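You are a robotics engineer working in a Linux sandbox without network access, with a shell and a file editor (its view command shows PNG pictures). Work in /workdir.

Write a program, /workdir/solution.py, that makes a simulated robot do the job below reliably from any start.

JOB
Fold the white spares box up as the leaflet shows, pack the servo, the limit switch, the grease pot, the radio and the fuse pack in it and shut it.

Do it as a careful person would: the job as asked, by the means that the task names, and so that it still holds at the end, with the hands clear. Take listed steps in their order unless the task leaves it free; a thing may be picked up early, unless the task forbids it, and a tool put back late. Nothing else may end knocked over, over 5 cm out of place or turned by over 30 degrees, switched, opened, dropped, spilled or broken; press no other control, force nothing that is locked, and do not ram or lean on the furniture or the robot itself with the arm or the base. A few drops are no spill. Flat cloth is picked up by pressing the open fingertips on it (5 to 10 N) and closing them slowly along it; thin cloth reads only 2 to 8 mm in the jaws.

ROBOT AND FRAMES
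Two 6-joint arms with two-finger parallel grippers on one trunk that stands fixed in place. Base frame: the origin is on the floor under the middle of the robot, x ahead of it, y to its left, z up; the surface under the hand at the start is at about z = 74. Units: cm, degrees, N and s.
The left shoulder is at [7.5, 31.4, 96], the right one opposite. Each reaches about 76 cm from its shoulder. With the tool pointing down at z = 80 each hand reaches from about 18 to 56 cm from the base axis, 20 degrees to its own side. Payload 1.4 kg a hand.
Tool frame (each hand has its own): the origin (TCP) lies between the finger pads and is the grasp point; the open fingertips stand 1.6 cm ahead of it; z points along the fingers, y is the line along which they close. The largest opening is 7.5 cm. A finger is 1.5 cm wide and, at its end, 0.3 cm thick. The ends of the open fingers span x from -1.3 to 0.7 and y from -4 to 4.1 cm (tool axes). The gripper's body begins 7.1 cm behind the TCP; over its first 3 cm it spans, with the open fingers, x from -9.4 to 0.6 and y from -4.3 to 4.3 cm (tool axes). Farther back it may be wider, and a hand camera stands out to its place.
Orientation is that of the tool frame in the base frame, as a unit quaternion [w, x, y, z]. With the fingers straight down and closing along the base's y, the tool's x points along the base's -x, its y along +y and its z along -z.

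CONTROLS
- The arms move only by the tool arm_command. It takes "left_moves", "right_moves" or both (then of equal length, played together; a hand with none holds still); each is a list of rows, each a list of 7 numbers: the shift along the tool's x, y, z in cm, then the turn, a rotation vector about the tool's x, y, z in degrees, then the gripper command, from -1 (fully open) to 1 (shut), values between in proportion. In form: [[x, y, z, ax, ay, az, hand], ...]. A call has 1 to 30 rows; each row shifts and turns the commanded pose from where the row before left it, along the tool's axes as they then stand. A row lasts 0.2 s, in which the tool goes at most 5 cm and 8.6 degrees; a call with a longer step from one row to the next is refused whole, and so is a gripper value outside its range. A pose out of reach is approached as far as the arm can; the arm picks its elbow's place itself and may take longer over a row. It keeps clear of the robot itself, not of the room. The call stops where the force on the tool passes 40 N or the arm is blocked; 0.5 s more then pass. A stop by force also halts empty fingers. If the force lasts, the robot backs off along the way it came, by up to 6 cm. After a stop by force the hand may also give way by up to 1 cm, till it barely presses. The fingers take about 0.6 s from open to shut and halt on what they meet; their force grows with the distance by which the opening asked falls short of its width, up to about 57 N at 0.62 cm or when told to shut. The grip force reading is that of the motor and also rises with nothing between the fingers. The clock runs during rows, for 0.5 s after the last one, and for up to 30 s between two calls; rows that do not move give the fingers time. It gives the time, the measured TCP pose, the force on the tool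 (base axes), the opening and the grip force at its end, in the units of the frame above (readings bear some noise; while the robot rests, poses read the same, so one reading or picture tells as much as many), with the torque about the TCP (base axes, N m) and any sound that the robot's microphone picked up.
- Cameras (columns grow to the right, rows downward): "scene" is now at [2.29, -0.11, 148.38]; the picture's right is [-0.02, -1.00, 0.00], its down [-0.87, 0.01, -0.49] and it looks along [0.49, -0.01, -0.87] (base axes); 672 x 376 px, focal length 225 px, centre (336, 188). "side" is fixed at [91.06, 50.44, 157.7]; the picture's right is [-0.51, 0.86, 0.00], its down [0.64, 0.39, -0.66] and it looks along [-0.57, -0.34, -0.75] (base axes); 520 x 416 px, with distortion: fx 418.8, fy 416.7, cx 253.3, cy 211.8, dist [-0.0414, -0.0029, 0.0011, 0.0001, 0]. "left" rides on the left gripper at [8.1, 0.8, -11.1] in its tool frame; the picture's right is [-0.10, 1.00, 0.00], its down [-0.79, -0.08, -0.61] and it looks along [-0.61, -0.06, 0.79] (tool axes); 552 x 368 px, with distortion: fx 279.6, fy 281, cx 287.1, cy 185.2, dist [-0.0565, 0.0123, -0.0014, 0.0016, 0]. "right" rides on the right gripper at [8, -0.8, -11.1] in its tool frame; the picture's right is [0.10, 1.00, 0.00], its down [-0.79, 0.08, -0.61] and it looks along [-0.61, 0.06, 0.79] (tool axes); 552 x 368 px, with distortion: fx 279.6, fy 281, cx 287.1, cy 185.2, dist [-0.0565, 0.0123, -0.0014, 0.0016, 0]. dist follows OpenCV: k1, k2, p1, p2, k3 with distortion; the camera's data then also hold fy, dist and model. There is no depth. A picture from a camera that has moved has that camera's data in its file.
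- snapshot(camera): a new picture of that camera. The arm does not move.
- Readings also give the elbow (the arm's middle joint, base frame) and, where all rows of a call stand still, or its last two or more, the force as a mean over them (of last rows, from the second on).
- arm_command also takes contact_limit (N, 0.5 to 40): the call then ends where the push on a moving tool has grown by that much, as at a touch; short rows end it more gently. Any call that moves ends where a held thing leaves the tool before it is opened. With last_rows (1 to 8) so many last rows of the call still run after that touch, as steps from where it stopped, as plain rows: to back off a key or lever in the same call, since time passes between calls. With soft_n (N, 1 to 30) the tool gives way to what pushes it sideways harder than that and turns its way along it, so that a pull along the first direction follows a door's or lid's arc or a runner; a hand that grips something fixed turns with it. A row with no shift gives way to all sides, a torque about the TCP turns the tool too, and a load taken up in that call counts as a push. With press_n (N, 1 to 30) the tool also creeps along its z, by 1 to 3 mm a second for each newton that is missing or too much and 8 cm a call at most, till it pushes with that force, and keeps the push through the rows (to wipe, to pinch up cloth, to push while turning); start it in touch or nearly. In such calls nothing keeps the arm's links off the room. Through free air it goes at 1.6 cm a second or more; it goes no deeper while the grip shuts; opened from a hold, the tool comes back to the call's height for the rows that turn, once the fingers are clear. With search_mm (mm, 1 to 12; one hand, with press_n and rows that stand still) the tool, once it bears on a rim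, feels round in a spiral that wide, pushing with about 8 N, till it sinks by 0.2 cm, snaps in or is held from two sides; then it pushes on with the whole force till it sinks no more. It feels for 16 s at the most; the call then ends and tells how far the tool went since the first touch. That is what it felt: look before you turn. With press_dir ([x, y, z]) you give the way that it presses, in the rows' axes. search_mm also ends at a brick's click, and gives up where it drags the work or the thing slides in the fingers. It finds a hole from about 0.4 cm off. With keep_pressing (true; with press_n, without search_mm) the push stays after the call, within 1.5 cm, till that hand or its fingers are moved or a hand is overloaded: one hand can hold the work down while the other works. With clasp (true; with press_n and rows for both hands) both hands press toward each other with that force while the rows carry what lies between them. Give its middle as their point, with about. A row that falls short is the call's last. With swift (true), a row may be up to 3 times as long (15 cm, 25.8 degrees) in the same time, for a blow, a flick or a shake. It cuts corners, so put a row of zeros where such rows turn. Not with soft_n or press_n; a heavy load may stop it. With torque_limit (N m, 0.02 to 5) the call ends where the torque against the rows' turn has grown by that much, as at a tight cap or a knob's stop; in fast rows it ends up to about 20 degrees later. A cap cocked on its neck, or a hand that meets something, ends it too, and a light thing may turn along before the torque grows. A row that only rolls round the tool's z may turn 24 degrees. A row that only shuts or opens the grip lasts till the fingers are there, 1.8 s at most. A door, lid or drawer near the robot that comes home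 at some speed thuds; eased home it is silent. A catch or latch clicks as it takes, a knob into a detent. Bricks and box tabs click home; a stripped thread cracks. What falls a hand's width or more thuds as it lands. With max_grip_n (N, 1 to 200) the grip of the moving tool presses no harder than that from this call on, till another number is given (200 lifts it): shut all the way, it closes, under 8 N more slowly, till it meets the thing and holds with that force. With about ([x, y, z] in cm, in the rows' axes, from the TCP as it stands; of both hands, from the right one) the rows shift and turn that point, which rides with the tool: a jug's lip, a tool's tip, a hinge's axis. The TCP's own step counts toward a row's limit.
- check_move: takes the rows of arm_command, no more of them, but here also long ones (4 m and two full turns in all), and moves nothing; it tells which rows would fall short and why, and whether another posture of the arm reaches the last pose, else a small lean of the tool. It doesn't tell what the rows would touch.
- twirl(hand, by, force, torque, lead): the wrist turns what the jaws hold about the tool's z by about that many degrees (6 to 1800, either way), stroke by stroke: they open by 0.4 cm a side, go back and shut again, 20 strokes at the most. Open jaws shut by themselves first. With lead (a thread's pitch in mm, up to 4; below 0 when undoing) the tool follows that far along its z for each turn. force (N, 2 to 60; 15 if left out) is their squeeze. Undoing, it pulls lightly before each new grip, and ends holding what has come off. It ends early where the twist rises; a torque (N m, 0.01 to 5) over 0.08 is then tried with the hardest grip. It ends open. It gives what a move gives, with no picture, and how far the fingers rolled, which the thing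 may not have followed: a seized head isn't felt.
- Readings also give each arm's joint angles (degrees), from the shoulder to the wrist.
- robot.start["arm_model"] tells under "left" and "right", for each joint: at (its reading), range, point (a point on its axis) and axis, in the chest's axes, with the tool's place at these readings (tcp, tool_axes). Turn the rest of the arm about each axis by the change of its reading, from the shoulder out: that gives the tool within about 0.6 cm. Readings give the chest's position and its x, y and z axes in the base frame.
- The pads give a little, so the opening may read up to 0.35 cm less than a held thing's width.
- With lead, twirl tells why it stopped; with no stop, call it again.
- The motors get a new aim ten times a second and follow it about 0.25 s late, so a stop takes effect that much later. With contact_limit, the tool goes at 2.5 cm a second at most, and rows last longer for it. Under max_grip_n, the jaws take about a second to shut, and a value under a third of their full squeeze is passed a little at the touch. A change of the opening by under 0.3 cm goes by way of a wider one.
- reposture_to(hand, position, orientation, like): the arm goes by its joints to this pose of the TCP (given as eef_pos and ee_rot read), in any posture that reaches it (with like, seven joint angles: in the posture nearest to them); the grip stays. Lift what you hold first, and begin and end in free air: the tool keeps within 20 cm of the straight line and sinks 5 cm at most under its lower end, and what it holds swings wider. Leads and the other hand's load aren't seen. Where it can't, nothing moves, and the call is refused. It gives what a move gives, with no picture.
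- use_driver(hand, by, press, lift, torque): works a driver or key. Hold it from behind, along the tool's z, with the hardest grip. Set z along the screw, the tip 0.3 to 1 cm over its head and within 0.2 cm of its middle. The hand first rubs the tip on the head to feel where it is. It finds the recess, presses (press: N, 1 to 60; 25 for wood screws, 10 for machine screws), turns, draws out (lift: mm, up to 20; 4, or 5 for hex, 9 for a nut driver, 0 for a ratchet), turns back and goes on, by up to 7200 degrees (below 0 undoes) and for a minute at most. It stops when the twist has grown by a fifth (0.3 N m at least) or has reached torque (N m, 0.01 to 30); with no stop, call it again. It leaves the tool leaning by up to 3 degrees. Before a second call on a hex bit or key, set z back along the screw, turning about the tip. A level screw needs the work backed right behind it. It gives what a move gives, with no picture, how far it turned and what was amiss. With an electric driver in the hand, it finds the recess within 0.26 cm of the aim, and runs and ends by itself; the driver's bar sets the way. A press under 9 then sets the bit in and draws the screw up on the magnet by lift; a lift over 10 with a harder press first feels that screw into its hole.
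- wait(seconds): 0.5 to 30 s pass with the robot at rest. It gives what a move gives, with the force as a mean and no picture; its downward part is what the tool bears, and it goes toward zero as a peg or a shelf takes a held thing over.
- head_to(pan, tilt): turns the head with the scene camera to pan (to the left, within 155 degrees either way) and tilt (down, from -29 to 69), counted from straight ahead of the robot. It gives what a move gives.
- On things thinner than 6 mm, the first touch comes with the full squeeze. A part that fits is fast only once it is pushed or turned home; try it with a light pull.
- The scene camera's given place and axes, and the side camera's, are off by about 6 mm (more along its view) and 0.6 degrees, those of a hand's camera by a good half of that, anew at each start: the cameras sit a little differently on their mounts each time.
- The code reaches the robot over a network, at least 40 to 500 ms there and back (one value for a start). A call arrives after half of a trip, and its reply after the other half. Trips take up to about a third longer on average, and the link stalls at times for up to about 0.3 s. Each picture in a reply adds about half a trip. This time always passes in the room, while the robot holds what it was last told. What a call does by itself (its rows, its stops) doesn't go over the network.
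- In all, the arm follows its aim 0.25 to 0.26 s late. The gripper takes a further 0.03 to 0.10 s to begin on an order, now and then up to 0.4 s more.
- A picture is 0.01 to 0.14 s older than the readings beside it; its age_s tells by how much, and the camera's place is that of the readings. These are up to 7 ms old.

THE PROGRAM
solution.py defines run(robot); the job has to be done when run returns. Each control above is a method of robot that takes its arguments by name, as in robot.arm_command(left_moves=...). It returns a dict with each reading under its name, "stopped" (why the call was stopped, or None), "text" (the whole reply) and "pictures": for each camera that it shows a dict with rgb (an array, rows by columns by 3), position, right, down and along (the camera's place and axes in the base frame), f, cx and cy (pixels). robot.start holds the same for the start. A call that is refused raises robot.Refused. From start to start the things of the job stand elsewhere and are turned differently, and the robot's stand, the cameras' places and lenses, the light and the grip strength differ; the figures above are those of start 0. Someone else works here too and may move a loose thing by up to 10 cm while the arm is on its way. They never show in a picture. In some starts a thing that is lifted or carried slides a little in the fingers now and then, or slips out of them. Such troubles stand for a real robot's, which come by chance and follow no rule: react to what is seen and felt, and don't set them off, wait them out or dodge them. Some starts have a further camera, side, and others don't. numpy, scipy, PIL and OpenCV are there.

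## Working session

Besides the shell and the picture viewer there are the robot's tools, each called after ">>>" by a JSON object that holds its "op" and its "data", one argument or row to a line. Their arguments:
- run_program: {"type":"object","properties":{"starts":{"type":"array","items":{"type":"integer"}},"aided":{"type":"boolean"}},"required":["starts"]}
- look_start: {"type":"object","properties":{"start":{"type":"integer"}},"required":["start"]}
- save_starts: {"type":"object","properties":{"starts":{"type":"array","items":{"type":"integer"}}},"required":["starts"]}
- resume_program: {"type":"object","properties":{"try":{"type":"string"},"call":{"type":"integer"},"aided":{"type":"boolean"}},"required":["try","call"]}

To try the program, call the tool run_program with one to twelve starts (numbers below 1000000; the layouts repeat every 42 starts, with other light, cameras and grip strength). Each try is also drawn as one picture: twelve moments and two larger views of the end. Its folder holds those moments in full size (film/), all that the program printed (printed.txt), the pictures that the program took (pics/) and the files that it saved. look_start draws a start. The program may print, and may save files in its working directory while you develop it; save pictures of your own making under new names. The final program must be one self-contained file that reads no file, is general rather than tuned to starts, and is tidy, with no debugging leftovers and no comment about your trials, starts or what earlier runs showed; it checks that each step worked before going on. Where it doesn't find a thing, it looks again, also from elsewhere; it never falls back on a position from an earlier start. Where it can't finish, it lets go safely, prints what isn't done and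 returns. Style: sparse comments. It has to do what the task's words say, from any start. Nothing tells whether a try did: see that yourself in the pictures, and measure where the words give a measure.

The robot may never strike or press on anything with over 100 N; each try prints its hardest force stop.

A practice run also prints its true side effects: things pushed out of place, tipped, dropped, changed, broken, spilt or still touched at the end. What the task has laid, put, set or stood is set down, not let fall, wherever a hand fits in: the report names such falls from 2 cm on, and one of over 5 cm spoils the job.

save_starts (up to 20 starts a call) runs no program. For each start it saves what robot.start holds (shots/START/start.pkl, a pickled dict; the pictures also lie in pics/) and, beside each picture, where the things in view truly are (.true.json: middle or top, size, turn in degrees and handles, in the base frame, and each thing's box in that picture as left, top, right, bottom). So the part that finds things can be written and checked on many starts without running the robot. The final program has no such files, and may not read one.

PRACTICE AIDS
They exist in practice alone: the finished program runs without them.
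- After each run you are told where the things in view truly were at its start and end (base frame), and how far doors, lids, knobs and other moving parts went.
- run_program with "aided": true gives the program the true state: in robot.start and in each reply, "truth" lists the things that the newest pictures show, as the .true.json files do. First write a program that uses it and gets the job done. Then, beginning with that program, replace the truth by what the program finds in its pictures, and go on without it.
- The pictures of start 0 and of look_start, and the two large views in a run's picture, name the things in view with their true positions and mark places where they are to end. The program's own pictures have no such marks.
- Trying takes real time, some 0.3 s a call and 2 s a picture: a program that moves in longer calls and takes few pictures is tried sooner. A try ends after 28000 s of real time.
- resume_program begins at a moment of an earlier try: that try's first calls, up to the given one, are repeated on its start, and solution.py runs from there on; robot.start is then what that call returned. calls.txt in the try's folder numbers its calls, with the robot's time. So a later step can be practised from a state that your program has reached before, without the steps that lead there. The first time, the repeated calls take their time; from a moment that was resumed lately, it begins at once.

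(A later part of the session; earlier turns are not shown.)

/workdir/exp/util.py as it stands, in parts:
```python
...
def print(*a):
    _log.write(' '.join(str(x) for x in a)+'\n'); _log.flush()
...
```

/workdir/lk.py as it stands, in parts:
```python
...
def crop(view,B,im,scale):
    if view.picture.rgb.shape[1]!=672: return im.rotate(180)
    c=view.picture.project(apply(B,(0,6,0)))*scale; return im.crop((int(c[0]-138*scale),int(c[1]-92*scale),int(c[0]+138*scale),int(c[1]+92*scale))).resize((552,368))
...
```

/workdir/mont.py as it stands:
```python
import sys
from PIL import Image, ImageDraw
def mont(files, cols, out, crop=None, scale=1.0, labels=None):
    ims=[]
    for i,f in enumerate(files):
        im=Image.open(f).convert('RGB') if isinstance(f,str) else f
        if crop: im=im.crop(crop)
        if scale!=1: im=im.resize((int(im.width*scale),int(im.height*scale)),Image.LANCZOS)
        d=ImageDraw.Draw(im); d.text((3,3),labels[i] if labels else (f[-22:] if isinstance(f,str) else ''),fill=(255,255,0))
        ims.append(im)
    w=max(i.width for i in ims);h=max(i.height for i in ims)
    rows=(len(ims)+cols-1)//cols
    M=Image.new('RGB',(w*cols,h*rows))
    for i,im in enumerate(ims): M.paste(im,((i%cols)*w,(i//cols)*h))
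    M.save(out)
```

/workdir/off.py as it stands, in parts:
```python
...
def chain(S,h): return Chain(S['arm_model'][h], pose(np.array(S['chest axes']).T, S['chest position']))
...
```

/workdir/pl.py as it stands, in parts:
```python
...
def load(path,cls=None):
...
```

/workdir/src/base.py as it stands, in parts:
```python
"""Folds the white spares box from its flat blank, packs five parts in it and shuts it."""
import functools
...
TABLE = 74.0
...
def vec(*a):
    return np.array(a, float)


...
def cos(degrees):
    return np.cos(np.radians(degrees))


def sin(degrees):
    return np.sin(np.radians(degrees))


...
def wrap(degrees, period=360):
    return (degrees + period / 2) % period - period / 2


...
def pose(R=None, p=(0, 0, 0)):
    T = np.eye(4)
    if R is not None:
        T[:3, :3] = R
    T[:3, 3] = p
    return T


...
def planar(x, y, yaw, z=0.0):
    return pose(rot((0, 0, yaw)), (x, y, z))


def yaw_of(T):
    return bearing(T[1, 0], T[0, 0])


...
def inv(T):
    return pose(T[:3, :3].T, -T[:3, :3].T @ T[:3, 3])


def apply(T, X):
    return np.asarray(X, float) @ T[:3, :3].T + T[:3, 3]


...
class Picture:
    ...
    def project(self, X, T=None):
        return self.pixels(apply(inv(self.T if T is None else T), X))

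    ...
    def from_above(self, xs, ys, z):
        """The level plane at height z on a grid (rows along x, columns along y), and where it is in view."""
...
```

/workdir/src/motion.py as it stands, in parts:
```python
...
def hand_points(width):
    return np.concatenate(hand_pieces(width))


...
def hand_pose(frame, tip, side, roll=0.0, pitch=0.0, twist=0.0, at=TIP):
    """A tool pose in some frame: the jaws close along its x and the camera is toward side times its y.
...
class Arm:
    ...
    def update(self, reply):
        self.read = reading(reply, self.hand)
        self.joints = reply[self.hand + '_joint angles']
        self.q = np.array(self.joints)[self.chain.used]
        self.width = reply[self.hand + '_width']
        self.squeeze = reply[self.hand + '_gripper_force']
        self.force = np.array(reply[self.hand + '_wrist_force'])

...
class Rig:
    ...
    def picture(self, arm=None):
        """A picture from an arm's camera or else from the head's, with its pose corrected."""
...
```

View /workdir/v/a.png

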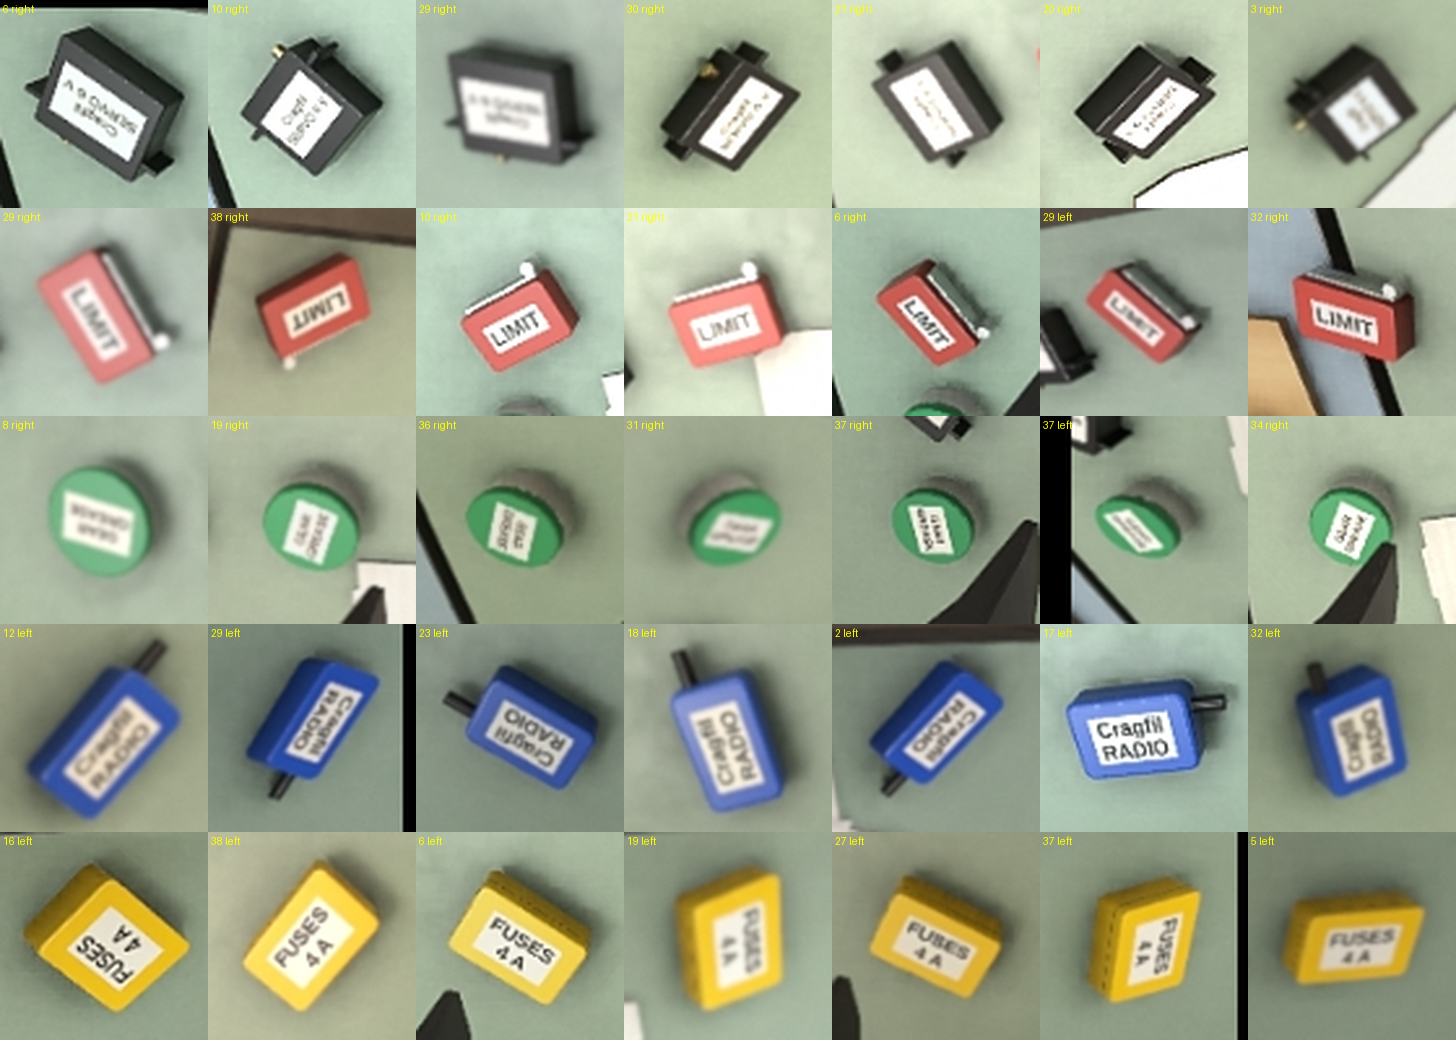

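```bash
cd /workdir && cat pl.py; cat > it1.py <<'E'
exec(open('pl.py').read())
j=load('runs/057_start13/ck_flaps.pkl')
L,R=j.arms
print(R.chain.points[0],R.chain.lo,R.chain.hi,R.chain.plane,R.chain.wrist)
for pitch in (0,12,24,33,40,45,50,60):
  for twist,roll in ((0,0),):
    rs=np.arange(10,80,0.25); out=[]
    for side in (1,):
        T=np.array([hand_pose(np.eye(4),(R.chain.points[0,0]+r,R.chain.points[0,1],TABLE+0.5),1,0,pitch,90) for r in rs])
        room=R.room(T)
        P=apply(T[0],hand_points(5.0)); 
        print(pitch,rs[room>0][[0,-1]],rs[room>3][[0,-1]],'lowest non finger',P[16:,2].min()-TABLE, T[0][:3,0])
E
python3 it1.py
```

```text
import sys,os
os.chdir('/tmp')
for f in 'base model track scene motion calib bench plan folds lid items job'.split():
    if os.path.exists(f'/workdir/src/{f}.py'): exec(compile(open(f'/workdir/src/{f}.py').read(),f,'exec'))
import pickle,time
np.set_printoptions(precision=2, suppress=True, linewidth=200)
def load(path,cls=None):
    cls=cls or Folder
    d,arms,T=pickle.load(open('/workdir/'+path,'rb')); j=cls.__new__(cls); j.__dict__.update(d); j.arms=[]
    for a in arms: x=Arm.__new__(Arm); x.load=np.zeros(2); x.unsure=True; x.__dict__.update(a); x.chain=Chain.__new__(Chain); x.chain.__dict__.update(a['chain']); j.arms.append(x)
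    j.T=T
    def slide(goal): print('slide',j.B[:2,3],yaw_of(j.B),'->',goal[:2,3],yaw_of(goal)); j.B=goal
    j.slide_box=slide
    return j
[  6.   -29.99  91.91] [-148.  -88.    2.  -88.    2. -118.] [173. 118. 175.  88. 178. 118.] [(1.9981147787425186+4.090000000000003j), (11.44864184060167+28.74000000000001j), (36.63192594631006+27.35000000000001j), (36.68007722476171+19.95100729229111j)] [ -4.39  -0.   -16.63]
0 [21.   48.25] [21.75 47.5 ] lowest non finger 9.11999999999999 [-1.  0.  0.]
12 [23.  53.5] [23.75 53.  ] lowest non finger 8.848467641998297 [-0.98  0.   -0.21]
24 [25.25 59.  ] [26.   58.25] lowest non finger 6.9160035769771895 [-0.91  0.   -0.41]
33 [26.75 63.  ] [27.5  62.25] lowest non finger 4.660630689079511 [-0.84  0.   -0.54]
40 [28.   65.75] [28.75 65.25] lowest non finger 2.8326771268965842 [-0.77  0.   -0.64]
45 [29.75 67.75] [30.75 67.  ] lowest non finger 1.5040916292849005 [-0.71  0.   -0.71]
50 [31.5 69.5] [32.5 69. ] lowest non finger 0.167864388087267 [-0.64  0.   -0.77]
60 [34.75 72.5 ] [35.5 72. ] lowest non finger -2.4868565782228274 [-0.5   0.   -0.87]
```

```bash
cd /workdir && cat > it2.py <<'E'
exec(open('pl.py').read())
os.chdir('/workdir')
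import json,glob
from PIL import Image
from mont import mont
IT=['servo','limit switch','grease pot','radio','fuse pack']
def pic(path):
    d=json.load(open(path+'.json')); d['rgb']=np.array(Image.open(path+'.png').convert('RGB')); return Picture(d)
def things(path):
    d=json.load(open(path+'.true.json')); return d if isinstance(d,list) else d['things']
if __name__=='__main__':
    c={n:[] for n in IT}
    for s in range(42):
        for cam in ('left','right'):
            for t in things(f'shots/{s}/pics/000_{cam}'):
                if t['name'] in IT and 'box' in t:
                    l,tp,r,b=t['box']
                    if l>5 and tp>5 and r<545 and b<360: c[t['name']].append(((r-l)*(b-tp),s,cam,t))
    ims=[];lab=[]
    for n in IT:
        for a,s,cam,t in sorted(c[n],key=lambda x:-x[0])[:6]:
            p=pic(f'shots/{s}/pics/000_{cam}'); p.T=inv(planar(*t['centre'][:2],t['yaw']))@p.T
            g=np.arange(-6,6,0.05)
            im,_=p.from_above(g,g,TABLE+t['size'][2]); im=im.astype(np.uint8); im[::20,::4]=(255,0,255); im[::4,::20]=(255,0,255)
            ims.append(Image.fromarray(im)); lab.append(f'{s} {cam}')
    mont(ims,6,'v/a.png',scale=1.05,labels=lab)
    for f in sorted(glob.glob('runs/056_start7/pics/*.png')):
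        a=np.array(Image.open(f).convert('RGB')).reshape(-1,3).astype(float); m=(a[:,1]>a[:,0]*1.04)&(a[:,1]>a[:,2]*1.04)&(a[:,1]>90)
        print(f[-14:],np.median(a[m],axis=0),m.mean().round(2),end=' | ')
E
python3 it2.py
```

```text
s/000_left.png [170. 184. 150.] 0.35 | /000_right.png [152. 160. 128.] 0.16 | /000_scene.png [154. 163. 133.] 0.14 | s/000_side.png [ 98. 122.  94.] 0.01 | /006_scene.png [146. 155. 126.] 0.17 | s/010_left.png [196. 211. 174.] 0.03 | s/012_left.png [199. 214. 177.] 0.09 | s/015_left.png [187. 199. 165.] 0.21 | s/017_left.png [180. 193. 159.] 0.15 | s/020_left.png [185. 199. 164.] 0.15 | s/022_left.png [179. 193. 158.] 0.18 | s/025_left.png [168. 181. 149.] 0.17 | /030_right.png [172. 181. 149.] 0.11 | /033_right.png [149. 157. 127.] 0.24 | /035_right.png [154. 163. 131.] 0.19 | /038_right.png [151. 158. 127.] 0.06 | /040_right.png [161. 168. 136.] 0.15 | /043_right.png [156. 164. 132.] 0.09 | /045_right.png [173. 182. 148.] 0.12 | /048_scene.png [138. 148. 119.] 0.17 | /049_scene.png [138. 148. 119.] 0.17 | s/087_left.png [164. 177. 145.] 0.23 | /088_scene.png [134. 144. 115.] 0.15 | s/108_left.png [179. 192. 158.] 0.27 | /109_scene.png [134. 144. 115.] 0.15 | s/143_left.png [174. 186. 154.] 0.09 | /144_scene.png [133. 143. 115.] 0.14 | s/165_left.png [162. 173. 143.] 0.12 | /166_scene.png [133. 143. 115.] 0.14 | 
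```

View /workdir/v/a.png

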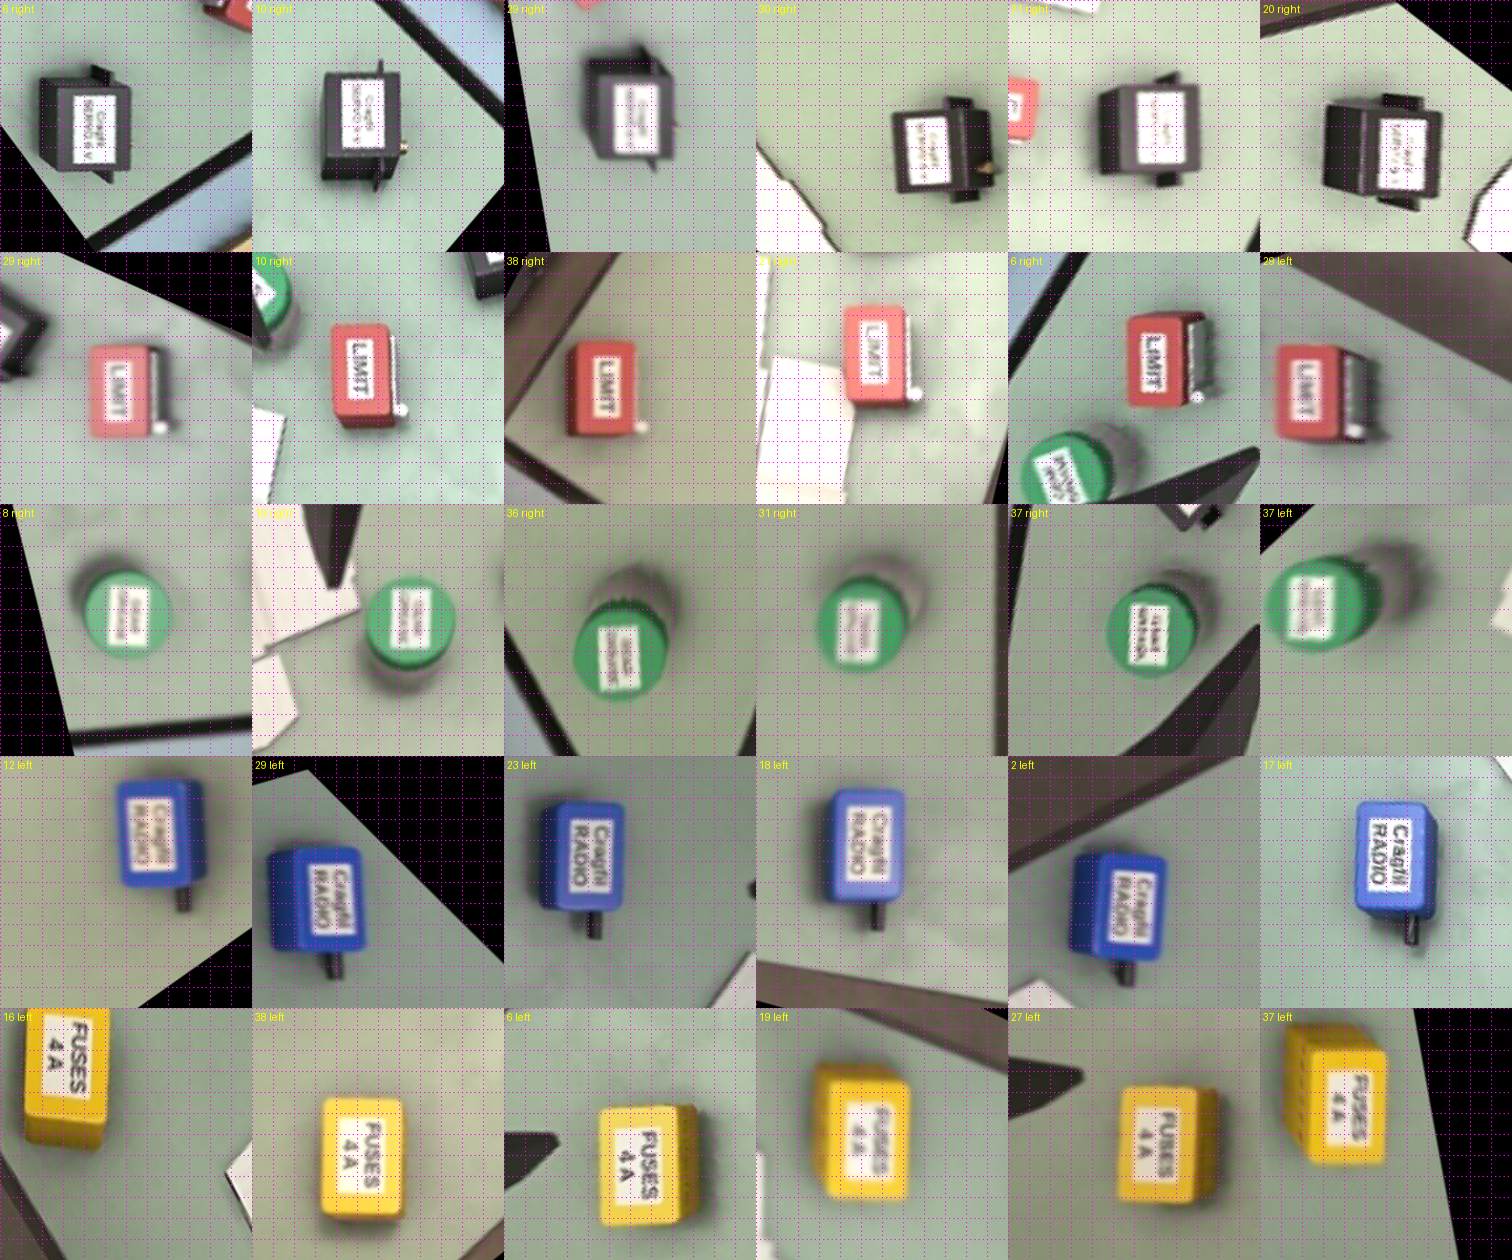

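```bash
cd /workdir && cat > src/parts.py <<'E'


PARTS = {  # the body's length, width and height; then length and width with all that sticks out
    'radio': ((4.8, 3.4, 2.0), (8.4, 3.4)),
    'fuse pack': ((5.4, 3.6, 2.2), (5.4, 3.6)),
    'servo': ((4.0, 3.6, 2.0), (5.4, 4.6)),
    'limit switch': ((4.2, 2.6, 1.8), (4.2, 4.4)),
    'grease pot': ((4.2, 4.2, 2.4), (4.2, 4.2))}


def tones(picture, image):
    """Redness, blueness and brightness of an image, against the green of the table in the picture."""
    rgb = picture.rgb[::4, ::4].reshape(-1, 3) + 8.0
    lead = np.log(rgb[:, 1] ** 2 / rgb[:, 0] / rgb[:, 2])
    usable = (rgb[:, 1] > 80) & (lead < 0.55)
    table = np.median(rgb[usable & (lead >= np.percentile(lead[usable], 95) - 0.07)], axis=0)
    tone = np.log((image + 8) / table)
    return tone[..., 0] - tone[..., 1], tone[..., 2] - tone[..., 1], tone.max(-1)


def colour_mask(name, red, blue, level):
    return {'radio': (blue > 0.42) & (red < 0.2),
            'fuse pack': (blue < -0.3) & (red > 0.03) & (red < 0.6),
            'servo': (level < -0.42) & (np.abs(red - 0.1) < 0.25) & (np.abs(blue - 0.15) < 0.3),
            'limit switch': (red > 0.36) & (blue > -0.25),
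            'grease pot': (red < -0.16) & (blue < 0.12)}[name]


def disc(cm, step):
    return cv2.getStructuringElement(cv2.MORPH_ELLIPSE, (int(cm / step) | 1,) * 2)


def rectangle(mask, step):
    """The middle (row, column), the length, the width and the heading of the smallest rectangle round a mask."""
    middle, (a, b), angle = cv2.minAreaRect(np.argwhere(mask).astype(np.float32))
    return np.array(middle), (max(a, b) + 1) * step, (min(a, b) + 1) * step, angle + 90 * (b > a)


def sight_part(picture, name, around, reach, step):
    """Things of the part's colour and size within reach of a point: how much each is unlike the part, and its pose."""
    length, width, height = PARTS[name][0]
    xs, ys = (c + np.arange(-reach, reach, step) for c in around[:2])
    body = np.ones((len(xs), len(ys)), np.uint8)
    for z in (1.6 if name == 'grease pot' else 0.2, height):
        image, seen = picture.from_above(xs, ys, TABLE + z)
        red, blue, level = tones(picture, image)
        colour = colour_mask(name, red, blue, level) & seen
        body &= cv2.morphologyEx(colour.astype(np.uint8), cv2.MORPH_CLOSE, disc(2.9, step))
    labels, _ = ndimage.label(cv2.morphologyEx(body, cv2.MORPH_OPEN, disc(1.7, step)))
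    ground = (np.abs(red - 0.04) < 0.13) & (np.abs(blue - 0.04) < 0.13) & (level > -0.5) & seen
    found = []
    for k, box in enumerate(ndimage.find_objects(labels)):
        box = tuple(slice(max(0, s.start - int(3 / step)), s.stop + int(3 / step)) for s in box)
        blob = (labels[box] == k + 1).astype(np.uint8)
        if not 5 < blob.sum() * step ** 2 < 40:
            continue
        middle, a, b, yaw = rectangle(blob, step)
        label = (cv2.erode(blob, disc(0.5, step)) > 0) & ~colour[box] & (level[box] > -0.15)
        share = label.sum() / blob.sum()
        if name == 'servo' and share > 0.15:
            middle, _, _, yaw = rectangle(label, step)
        ring = cv2.dilate(blob, disc(5.5, step)) > cv2.dilate(blob, disc(2.5, step))
        unlike = abs(a - length) / 2 + abs(b - width) / 2 + max(0, 0.9 - 6 * share) + 3 * max(0, 0.7 - ground[box][ring].mean())
        x, y = vec(xs[box[0].start], ys[box[1].start]) + middle * step
        found.append((unlike, planar(x, y, yaw, TABLE)))
    return found
E
sed -i 's/plan folds lid items job/parts plan folds lid items job/' pl.py; sed -i 's/bench,plan/bench,parts,plan/' b2
cat > it3.py <<'E'
exec(open('it2.py').read().split("if __name__")[0])
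bad=[];errs=[];marg=[]
for s in range(42):
    p=pic(f'shots/{s}/pics/000_scene'); T={t['name']:t for t in things(f'shots/{s}/pics/000_scene')}
    B=T['white spares box']['centre']; t0=time.time()
    for n in IT:
        c=sorted(sight_part(p,n,B,52,0.25),key=lambda x:x[0])
        tr=T.get(n)
        good=[x for x in c if tr and np.linalg.norm(x[1][:2,3]-tr['centre'][:2])<3.5]
        other=[x for x in c if not(tr and np.linalg.norm(x[1][:2,3]-tr['centre'][:2])<3.5)]
        if tr and 'box' in tr and (not good or good[0][0]>1.2 or other and other[0][0]<good[0][0]+0.4) or other and other[0][0]<1.2:
            print(s,n,'good',[round(x[0],2) for x in good],'other',[(round(x[0],2),x[1][:2,3].round()) for x in other[:2]],tr and tr['centre'])
            if tr and 'box' in tr: 
                l,t,r,b=tr['box']; x,y=(l+r)//2,(t+b)//2; bad.append((Image.fromarray(p.rgb).crop((x-20,y-20,x+20,y+20)),f'{s} {n}'))
        if good: errs.append((IT.index(n),good[0][0],wrap(yaw_of(good[0][1])-tr['yaw'],180)))
print(time.time()-t0)
errs=np.array(errs)
for k,n in enumerate(IT): e=errs[errs[:,0]==k]; print(n,len(e),np.percentile(e[:,1],[50,90]),np.percentile(abs(e[:,2]),[50,90]))
mont([b[0] for b in bad][:48],8,'v/a.png',scale=4.5,labels=[b[1] for b in bad])
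E
python3 it3.py
```

```text
0 servo good [] other [] [26.2, -19.6, 75.0]
0 radio good [] other [] [55.7, 29.5, 75.0]
0 fuse pack good [] other [] [47.1, 51.4, 75.1]
1 servo good [] other [(np.float64(1.75), array([ 20., -38.])), (np.float64(2.6), array([  7., -46.]))] [41.1, -24.3, 75.0]
1 fuse pack good [1.33] other [] [27.1, 35.1, 75.1]
2 radio good [] other [] [36.3, 37.3, 75.0]
2 fuse pack good [] other [] [54.6, 51.7, 75.1]
3 servo good [] other [] [33.7, -27.6, 75.0]
4 fuse pack good [] other [] [66.1, 46.6, 75.1]
5 servo good [np.float64(2.17)] other [(np.float64(1.2), array([47., 10.]))] [29.0, -30.0, 75.0]
6 servo good [] other [] [35.8, -33.9, 75.0]
6 limit switch good [] other [] [46.3, -32.3, 74.9]
8 servo good [] other [] [39.1, -28.1, 75.0]
8 limit switch good [] other [] [49.4, -25.6, 74.9]
9 servo good [] other [(np.float64(3.48), array([30., 57.])), (np.float64(4.3), array([ 83., -24.]))] [40.9, -19.5, 75.0]
9 grease pot good [] other [] [52.0, -18.9, 75.2]
10 grease pot good [] other [] [43.6, -20.0, 75.2]
10 radio good [] other [] [52.0, 41.1, 75.0]
11 radio good [] other [] [47.7, 48.2, 75.0]
11 fuse pack good [] other [(np.float64(3.22), array([ 78., -45.]))] [59.1, 56.4, 75.1]
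12 fuse pack good [] other [(np.float64(3.57), array([ 64., -63.]))] [58.5, 31.8, 75.1]
13 servo good [] other [] [62.0, -21.9, 75.0]
17 servo good [] other [] [31.0, -20.4, 75.0]
17 fuse pack good [] other [] [53.7, 34.5, 75.1]
18 limit switch good [np.float64(1.35)] other [] [44.8, -31.5, 74.9]
19 servo good [1.82] other [(np.float64(2.25), array([26., 46.]))] [36.1, -19.3, 75.0]
19 limit switch good [] other [] [58.5, -13.5, 74.9]
20 radio good [] other [] [44.9, 24.6, 75.0]
20 fuse pack good [] other [] [35.8, 35.5, 75.1]
21 grease pot good [] other [] [45.3, -22.3, 75.2]
22 servo good [] other [(np.float64(1.72), array([ 32., -11.]))] [25.3, -24.7, 75.0]
22 fuse pack good [] other [] [42.0, 46.5, 75.1]
24 servo good [] other [(np.float64(1.83), array([43., 24.])), (np.float64(3.44), array([34., 40.]))] [32.6, -18.0, 75.0]
24 limit switch good [] other [] [58.7, -23.8, 74.9]
24 radio good [] other [] [34.8, 42.5, 75.0]
24 fuse pack good [] other [] [51.3, 54.5, 75.1]
25 servo good [] other [(np.float64(1.02), array([49., 27.])), (np.float64(4.82), array([26., 61.]))] [28.4, -16.4, 75.0]
25 grease pot good [] other [] [54.8, -19.7, 75.2]
25 fuse pack good [] other [] [52.4, 53.0, 75.1]
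26 servo good [] other [] [27.8, -26.0, 75.0]
27 radio good [] other [] [61.8, 49.9, 75.0]
28 servo good [np.float64(2.08)] other [] [35.2, -33.4, 75.0]
28 fuse pack good [] other [] [40.9, 50.9, 75.1]
29 servo good [] other [(np.float64(1.72), array([48., 23.])), (np.float64(5.45), array([23., 59.]))] [27.8, -20.3, 75.0]
29 grease pot good [] other [] [61.1, -19.6, 75.2]
29 radio good [] other [] [31.4, 50.5, 75.0]
29 fuse pack good [] other [] [46.0, 46.0, 75.1]
32 servo good [] other [(np.float64(4.59), array([ 31., -48.]))] [34.7, -21.1, 75.0]
32 fuse pack good [] other [] [41.8, 55.9, 75.1]
33 radio good [] other [] [59.9, 51.3, 75.0]
34 servo good [] other [(np.float64(2.93), array([  8., -46.]))] [72.7, -32.9, 75.0]
35 servo good [] other [(np.float64(2.21), array([31., 49.])), (np.float64(2.6), array([41., 34.]))] [34.2, -10.8, 75.0]
35 radio good [] other [] [35.9, 57.4, 75.0]
36 servo good [] other [(np.float64(4.63), array([ 30., -56.]))] [27.3, -31.6, 75.0]
36 radio good [] other [] [42.3, 41.0, 75.0]
37 grease pot good [] other [] [44.3, -26.3, 75.2]
37 radio good [] other [] [55.5, 50.1, 75.0]
39 servo good [] other [(np.float64(5.46), array([29., 51.]))] [49.1, -23.4, 75.0]
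39 radio good [] other [] [56.4, 45.4, 75.0]
39 fuse pack good [] other [] [37.8, 50.0, 75.1]
40 servo good [] other [] [63.8, -17.4, 75.0]
40 grease pot good [1.48] other [] [61.1, -24.5, 75.2]
40 radio good [] other [] [41.1, 50.8, 75.0]
40 fuse pack good [] other [] [55.9, 47.5, 75.1]
41 servo good [] other [(np.float64(1.96), array([58., 33.]))] [62.3, -8.1, 75.0]
41 radio good [] other [] [43.7, 55.4, 75.0]
0.2974734306335449
servo 21 [0.48 1.82] [ 1.   33.31]
limit switch 33 [0.23 0.48] [1.8  4.94]
grease pot 30 [0.18 0.6 ] [70.  87.2]
radio 27 [0.27 0.56] [ 2.43 12.8 ]
fuse pack 24 [0.71 0.81] [1.47 4.7 ]
```

View /workdir/v/a.png

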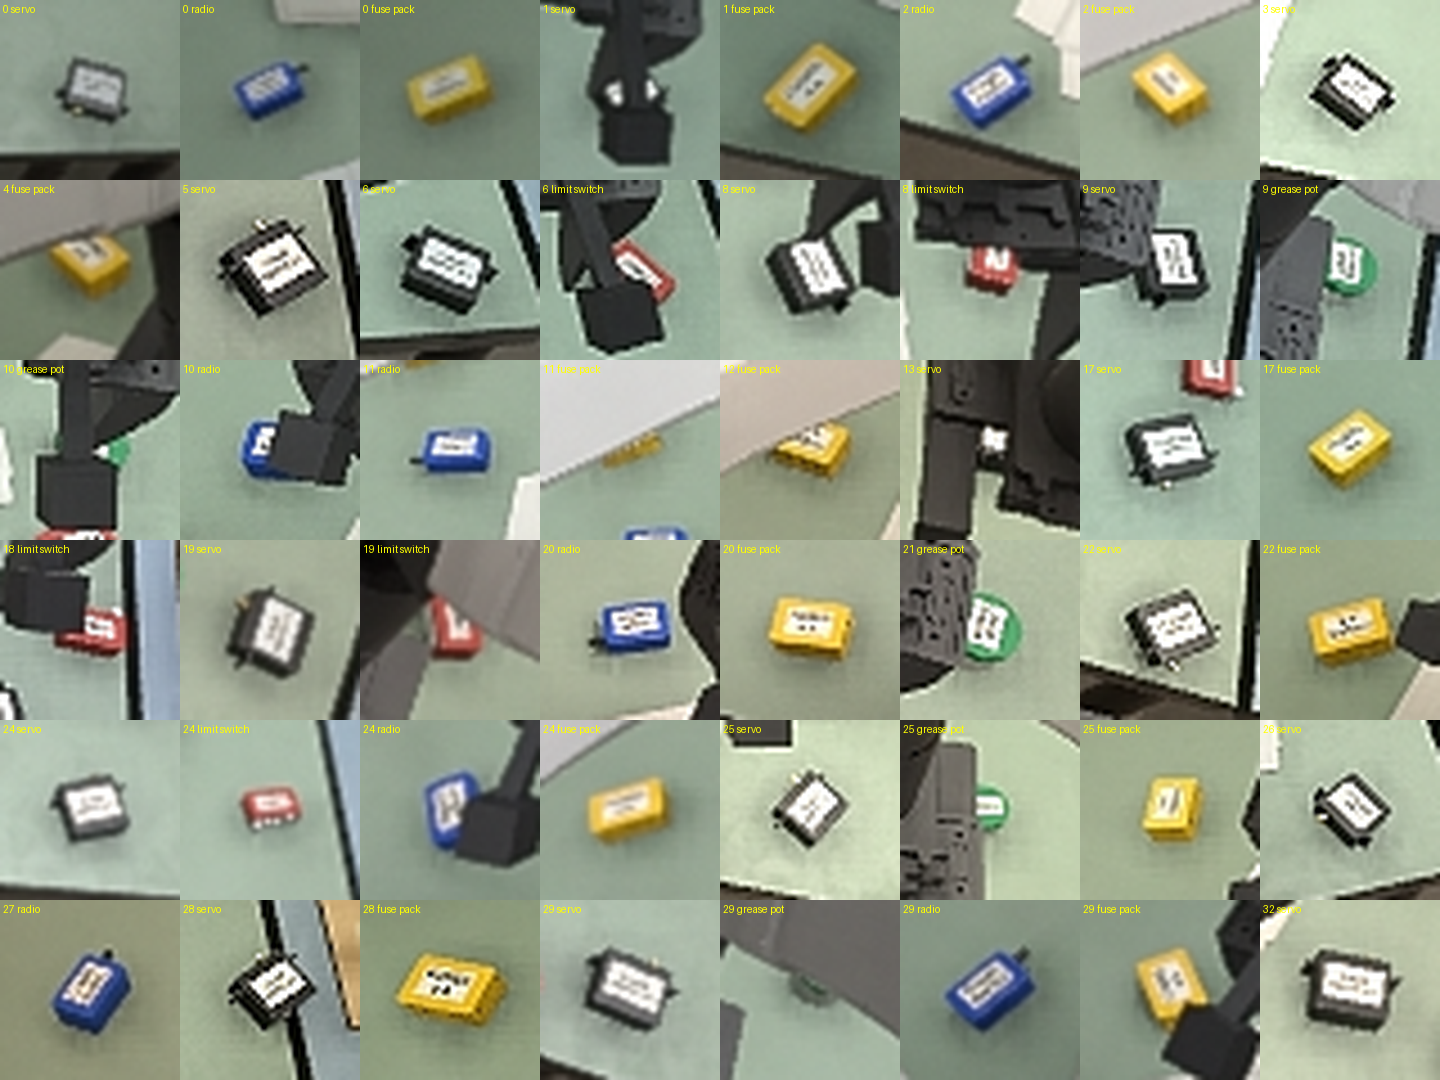

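```bash
cd /workdir && cat > it4.py <<'E'
exec(open('it2.py').read().split("if __name__")[0])
ims=[];lab=[]
for s,n in [(0,'servo'),(0,'radio'),(0,'fuse pack'),(2,'radio'),(3,'servo'),(17,'servo'),(17,'fuse pack'),(24,'limit switch'),(24,'servo'),(25,'fuse pack'),(27,'radio'),(32,'servo')]:
    p=pic(f'shots/{s}/pics/000_scene'); T={t['name']:t for t in things(f'shots/{s}/pics/000_scene')}
    xs,ys=(c+np.arange(-8,8,0.25) for c in T[n]['centre'][:2])
    im,seen=p.from_above(xs,ys,TABLE+2); r,b,l=tones(p,im); m=colour_mask(n,r,b,l)
    c=cv2.morphologyEx(m.astype(np.uint8), cv2.MORPH_CLOSE, disc(2.9, .25))
    ims+=[Image.fromarray(im.astype(np.uint8)),Image.fromarray(np.dstack([m*255,c*160,c*0]).astype(np.uint8))]; lab+=[f'{s} {n}',f'{r[2,2]:.2f} {b[2,2]:.2f} {l[2,2]:.2f}']
mont(ims,8,'v/a.png',scale=2.8,labels=lab)
E
python3 it4.py
```

```text
(no output)
```

View /workdir/v/a.png

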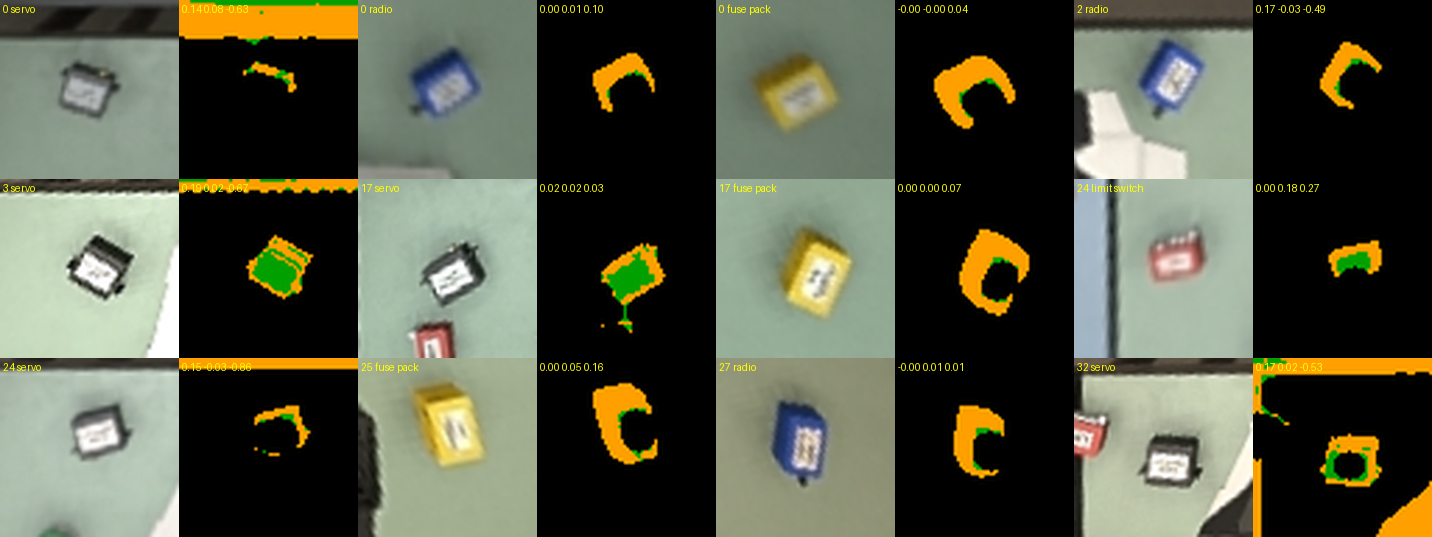

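```bash
cd /workdir && cat > src/parts.py <<'E'


PARTS = {  # the body's length, width and height; its label; its length and width with all that sticks out
    'radio': ((4.8, 3.4, 2.0), (3.5, 2.2), (8.4, 3.4)),
    'fuse pack': ((5.4, 3.6, 2.2), (3.6, 2.3), (5.4, 3.6)),
    'servo': ((4.0, 3.6, 2.0), (3.3, 2.1), (5.4, 4.6)),
    'limit switch': ((4.2, 2.6, 1.8), (3.0, 1.4), (4.2, 4.4)),
    'grease pot': ((4.2, 4.2, 2.4), (2.8, 1.9), (4.2, 4.2))}


def ramp(x, zero, one):
    return np.clip((x - zero) / (one - zero), 0, 1).astype(np.float32)


def table_colour(picture):
    rgb = picture.rgb[::4, ::4].reshape(-1, 3) + 8.0
    green = np.log(rgb[:, 1] ** 2 / rgb[:, 0] / rgb[:, 2])
    usable = (rgb[:, 1] > 80) & (green < 0.55)
    return np.median(rgb[usable & (green >= np.percentile(green[usable], 95) - 0.07)], axis=0)


def evidence(name, image, table):
    """For each point of an image, how much it has of the part's colour, of a label's white and of the table."""
    tone = np.log((image + 8) / table)
    red, blue, level = tone[..., 0] - tone[..., 1], tone[..., 2] - tone[..., 1], tone.max(-1)
    colour = {'radio': ramp(blue, 0.25, 0.5) * ramp(red, 0.35, 0.2),
              'fuse pack': ramp(blue, -0.1, -0.45) * ramp(red, -0.05, 0.08) * ramp(red, 0.7, 0.5),
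              'servo': ramp(level, -0.05, -0.5) * ramp(np.hypot(red - 0.1, blue - 0.15), 0.4, 0.25),
              'limit switch': ramp(red, 0.2, 0.5) * ramp(blue, -0.4, -0.2),
              'grease pot': ramp(red, -0.03, -0.3) * ramp(blue, 0.25, 0.1)}[name]
    white = ramp(tone.min(-1), -0.25, 0.1) * ramp(np.hypot(red - 0.1, blue - 0.1), 0.45, 0.25)
    return colour, white, ramp(np.hypot(red - 0.03, blue - 0.03), 0.2, 0.12) * ramp(level, -0.55, -0.35)


def part_zones(name, yaw, step):
    """Weights for the means over a part's label, the rim of its top, a band round it and the ground farther off."""
    (length, width, _), label, _ = PARTS[name]
    x, y = np.mgrid[-int(5.5 / step):int(5.5 / step) + 1, -int(5.5 / step):int(5.5 / step) + 1] * step
    u, v = np.abs(x * cos(yaw) + y * sin(yaw)), np.abs(y * cos(yaw) - x * sin(yaw))
    off_label = np.maximum(u - label[0] / 2, v - label[1] / 2)
    off_body = np.hypot(u, v) - length / 2 if length == width else np.maximum(u - length / 2, v - width / 2)
    on_label, on_body = ramp(off_label, step / 2, -step / 2), ramp(off_body, step / 2, -step / 2)
    zones = on_label, on_body - on_label, ramp(off_body, 1, 0.8) - on_body, ramp(off_body, 1.6, 1.8) * ramp(off_body, 3, 2.8)
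    return [zone / zone.sum() for zone in zones]


def sight_part(picture, name, around, reach, step):
    """The pose within reach of a point that looks most like the part, and how much so."""
    xs, ys = (c + np.arange(-reach - 4, reach + 4, step) for c in around[:2])
    image, seen = picture.from_above(xs, ys, TABLE + PARTS[name][0][2])
    colour, white, ground = (e * seen for e in evidence(name, image, table_colour(picture)))
    near = np.hypot(*np.meshgrid(xs - around[0], ys - around[1], indexing='ij')) < reach
    best = (-np.inf, None)
    for yaw in np.arange(0, 180, 15 if step > 0.2 else 4):
        label, rim, band, far = part_zones(name, yaw, step)
        own, pale, alone = (cv2.filter2D(e, -1, k) for e, k in ((colour, rim - 0.5 * label - 0.5 * band), (white, label - rim), (ground, far)))
        merit = near * (own + np.minimum(pale, own)) * ramp(alone, 0, 0.65 if step > 0.2 else 0.1)
        i, j = np.unravel_index(merit.argmax(), merit.shape)
        best = max(best, (merit[i, j], planar(xs[i], ys[j], yaw, TABLE)), key=lambda found: found[0])
    return best
E
cat > it3.py <<'E'
exec(open('it2.py').read().split("if __name__")[0])
bad=[];errs=[];marg=[]
for s in range(42):
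    p=pic(f'shots/{s}/pics/000_scene'); T={t['name']:t for t in things(f'shots/{s}/pics/000_scene')}
    B=T['white spares box']['centre']; t0=time.time()
    for n in IT:
        m,P=sight_part(p,n,B,55,0.3)
        tr=T.get(n); good=tr and np.linalg.norm(P[:2,3]-tr['centre'][:2])<3.5
        if good:
            errs.append((IT.index(n),m,wrap(yaw_of(P)-tr['yaw'],180)))
        if not good or m<0.5:
            x,y=p.project(P[:3,3]+vec(0,0,2)).astype(int)
            if m>0.25 and not good: bad.append((Image.fromarray(p.rgb).crop((x-20,y-20,x+20,y+20)),f'{s} FALSE {n} {m:.2f}'))
            if tr and 'box' in tr: 
                l,t,r,b=tr['box']; x,y=(l+r)//2,(t+b)//2; bad.append((Image.fromarray(p.rgb).crop((x-20,y-20,x+20,y+20)),f'{s} {n} {m:.2f} {good}'))
        if good:
            q=Picture.__new__(Picture); q.__dict__.update(p.__dict__); q.rgb=p.rgb.copy(); l,t,r,b=tr['box']; q.rgb[t-2:b+2,l-2:r+2]=table_colour(p)-8
            m2,P2=sight_part(q,n,B,55,0.3); marg.append((round(m-m2,2),round(m2,2),s,n,P2[:2,3].round()))
print(time.time()-t0)
errs=np.array(errs)
for k,n in enumerate(IT): e=errs[errs[:,0]==k]; print(n,len(e),np.percentile(e[:,1],[0,10,50,90]),np.percentile(abs(e[:,2]),[50,90]))
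for x in sorted(marg,key=lambda x:x[0])[:8]: print(x)
for x in sorted(marg,key=lambda x:-x[1])[:8]: print(x)
mont([b[0] for b in bad][:60],10,'v/a.png',scale=3.7,labels=[b[1] for b in bad])
E
python3 it3.py
```

```text
2.9777958393096924
servo 33 [0.64 0.88 1.03 1.23] [3. 7.]
limit switch 37 [0.49 0.86 1.26 1.4 ] [3. 6.]
grease pot 35 [0.22 0.84 1.26 1.37] [5.  7.6]
radio 42 [0.46 0.84 1.12 1.27] [4.5 8. ]
fuse pack 39 [0.36 0.71 1.12 1.25] [4.  8.2]
(np.float32(0.1), np.float32(0.85), 11, 'servo', array([55., 21.]))
(np.float32(0.13), np.float32(0.09), 37, 'grease pot', array([ 66., -36.]))
(np.float32(0.14), np.float32(0.5), 34, 'servo', array([37., 28.]))
(np.float32(0.16), np.float32(0.68), 39, 'servo', array([ 61., -27.]))
(np.float32(0.18), np.float32(0.16), 10, 'grease pot', array([ 66., -35.]))
(np.float32(0.19), np.float32(0.66), 24, 'servo', array([ 61., -30.]))
(np.float32(0.19), np.float32(0.69), 37, 'servo', array([ 28., -37.]))
(np.float32(0.21), np.float32(0.7), 2, 'servo', array([52., 18.]))
(np.float32(0.1), np.float32(0.85), 11, 'servo', array([55., 21.]))
(np.float32(0.22), np.float32(0.82), 4, 'servo', array([51., 23.]))
(np.float32(0.21), np.float32(0.82), 19, 'servo', array([54., 23.]))
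(np.float32(0.31), np.float32(0.77), 32, 'servo', array([ 41., -12.]))
(np.float32(0.3), np.float32(0.72), 15, 'servo', array([52., 19.]))
(np.float32(0.42), np.float32(0.71), 7, 'servo', array([ 64., -30.]))
(np.float32(0.24), np.float32(0.71), 9, 'servo', array([42., 37.]))
(np.float32(0.21), np.float32(0.7), 2, 'servo', array([52., 18.]))
```

View /workdir/v/a.png

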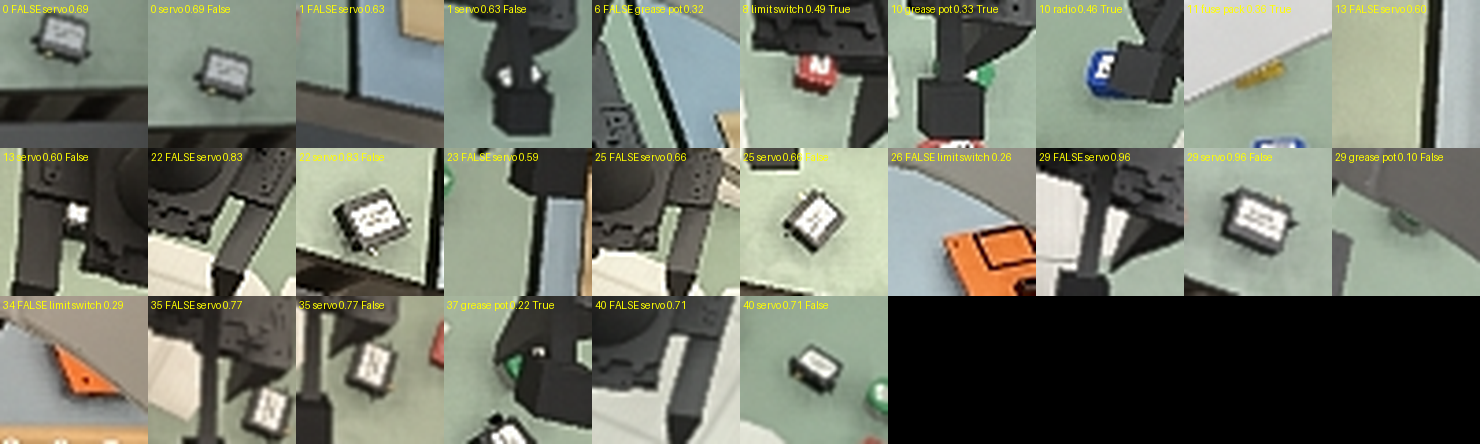

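```bash
cd /workdir && grep -n "balls" -A8 src/track.py | head -40; python3 - <<'E'
import re
s=open('src/parts.py').read()
s=s.replace("""    white = ramp(tone.min(-1), -0.25, 0.1) * ramp(np.hypot(red - 0.1, blue - 0.1), 0.45, 0.25)
""","""    white = ramp(tone.min(-1), -0.25, 0.1) * ramp(np.hypot(red - 0.1, blue - 0.1), 0.45, 0.25)
    if name == 'servo':
        white *= ramp(red, 0.01, 0.05) * ramp(red + blue, 0.05, 0.12)
""")
s=s.replace("(own + np.minimum(pale, own))","(own + np.minimum(pale, own) - 2 * np.maximum(0.25 - pale, 0) * (name == 'servo'))")
open('src/parts.py','w').write(s)
E
python3 it3.py
```

```text
13:        for ball in picture.balls:
14-            depth = apply(inv(picture.T), ball[:3])[2]
15-            if depth > 12:
16-                centre = np.clip(picture.project(ball[:3]), -2000, 2000).astype(int)
17-                cv2.circle(self.covered, tuple(map(int, centre)), int(picture.K[0, 0] * ball[3] / depth), 1.0, -1)
18-
19-    def features(self, C, angles, among=None):
20-        return Features(self, C, angles, among)
21-
3.251873254776001
servo 37 [0.49 0.69 1.02 1.22] [4. 7.]
limit switch 37 [0.49 0.86 1.26 1.4 ] [3. 6.]
grease pot 35 [0.22 0.84 1.26 1.37] [5.  7.6]
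radio 42 [0.46 0.84 1.12 1.27] [4.5 8. ]
fuse pack 39 [0.36 0.71 1.12 1.25] [4.  8.2]
(np.float32(0.01), np.float32(0.59), 25, 'servo', array([42., 38.]))
(np.float32(0.04), np.float32(0.45), 22, 'servo', array([ 31., -14.]))
(np.float32(0.1), np.float32(0.85), 11, 'servo', array([55., 21.]))
(np.float32(0.13), np.float32(0.09), 37, 'grease pot', array([ 66., -36.]))
(np.float32(0.17), np.float32(0.47), 0, 'servo', array([20., 54.]))
(np.float32(0.17), np.float32(0.47), 34, 'servo', array([ 47., -22.]))
(np.float32(0.17), np.float32(0.55), 35, 'servo', array([43., 36.]))
(np.float32(0.18), np.float32(0.16), 10, 'grease pot', array([ 66., -35.]))
(np.float32(0.1), np.float32(0.85), 11, 'servo', array([55., 21.]))
(np.float32(0.22), np.float32(0.82), 4, 'servo', array([51., 23.]))
(np.float32(0.21), np.float32(0.82), 19, 'servo', array([54., 23.]))
(np.float32(0.31), np.float32(0.77), 32, 'servo', array([ 41., -12.]))
(np.float32(0.3), np.float32(0.72), 15, 'servo', array([52., 19.]))
(np.float32(0.21), np.float32(0.7), 2, 'servo', array([52., 18.]))
(np.float32(0.27), np.float32(0.66), 41, 'servo', array([64., 36.]))
(np.float32(0.24), np.float32(0.64), 37, 'servo', array([53., 15.]))
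```

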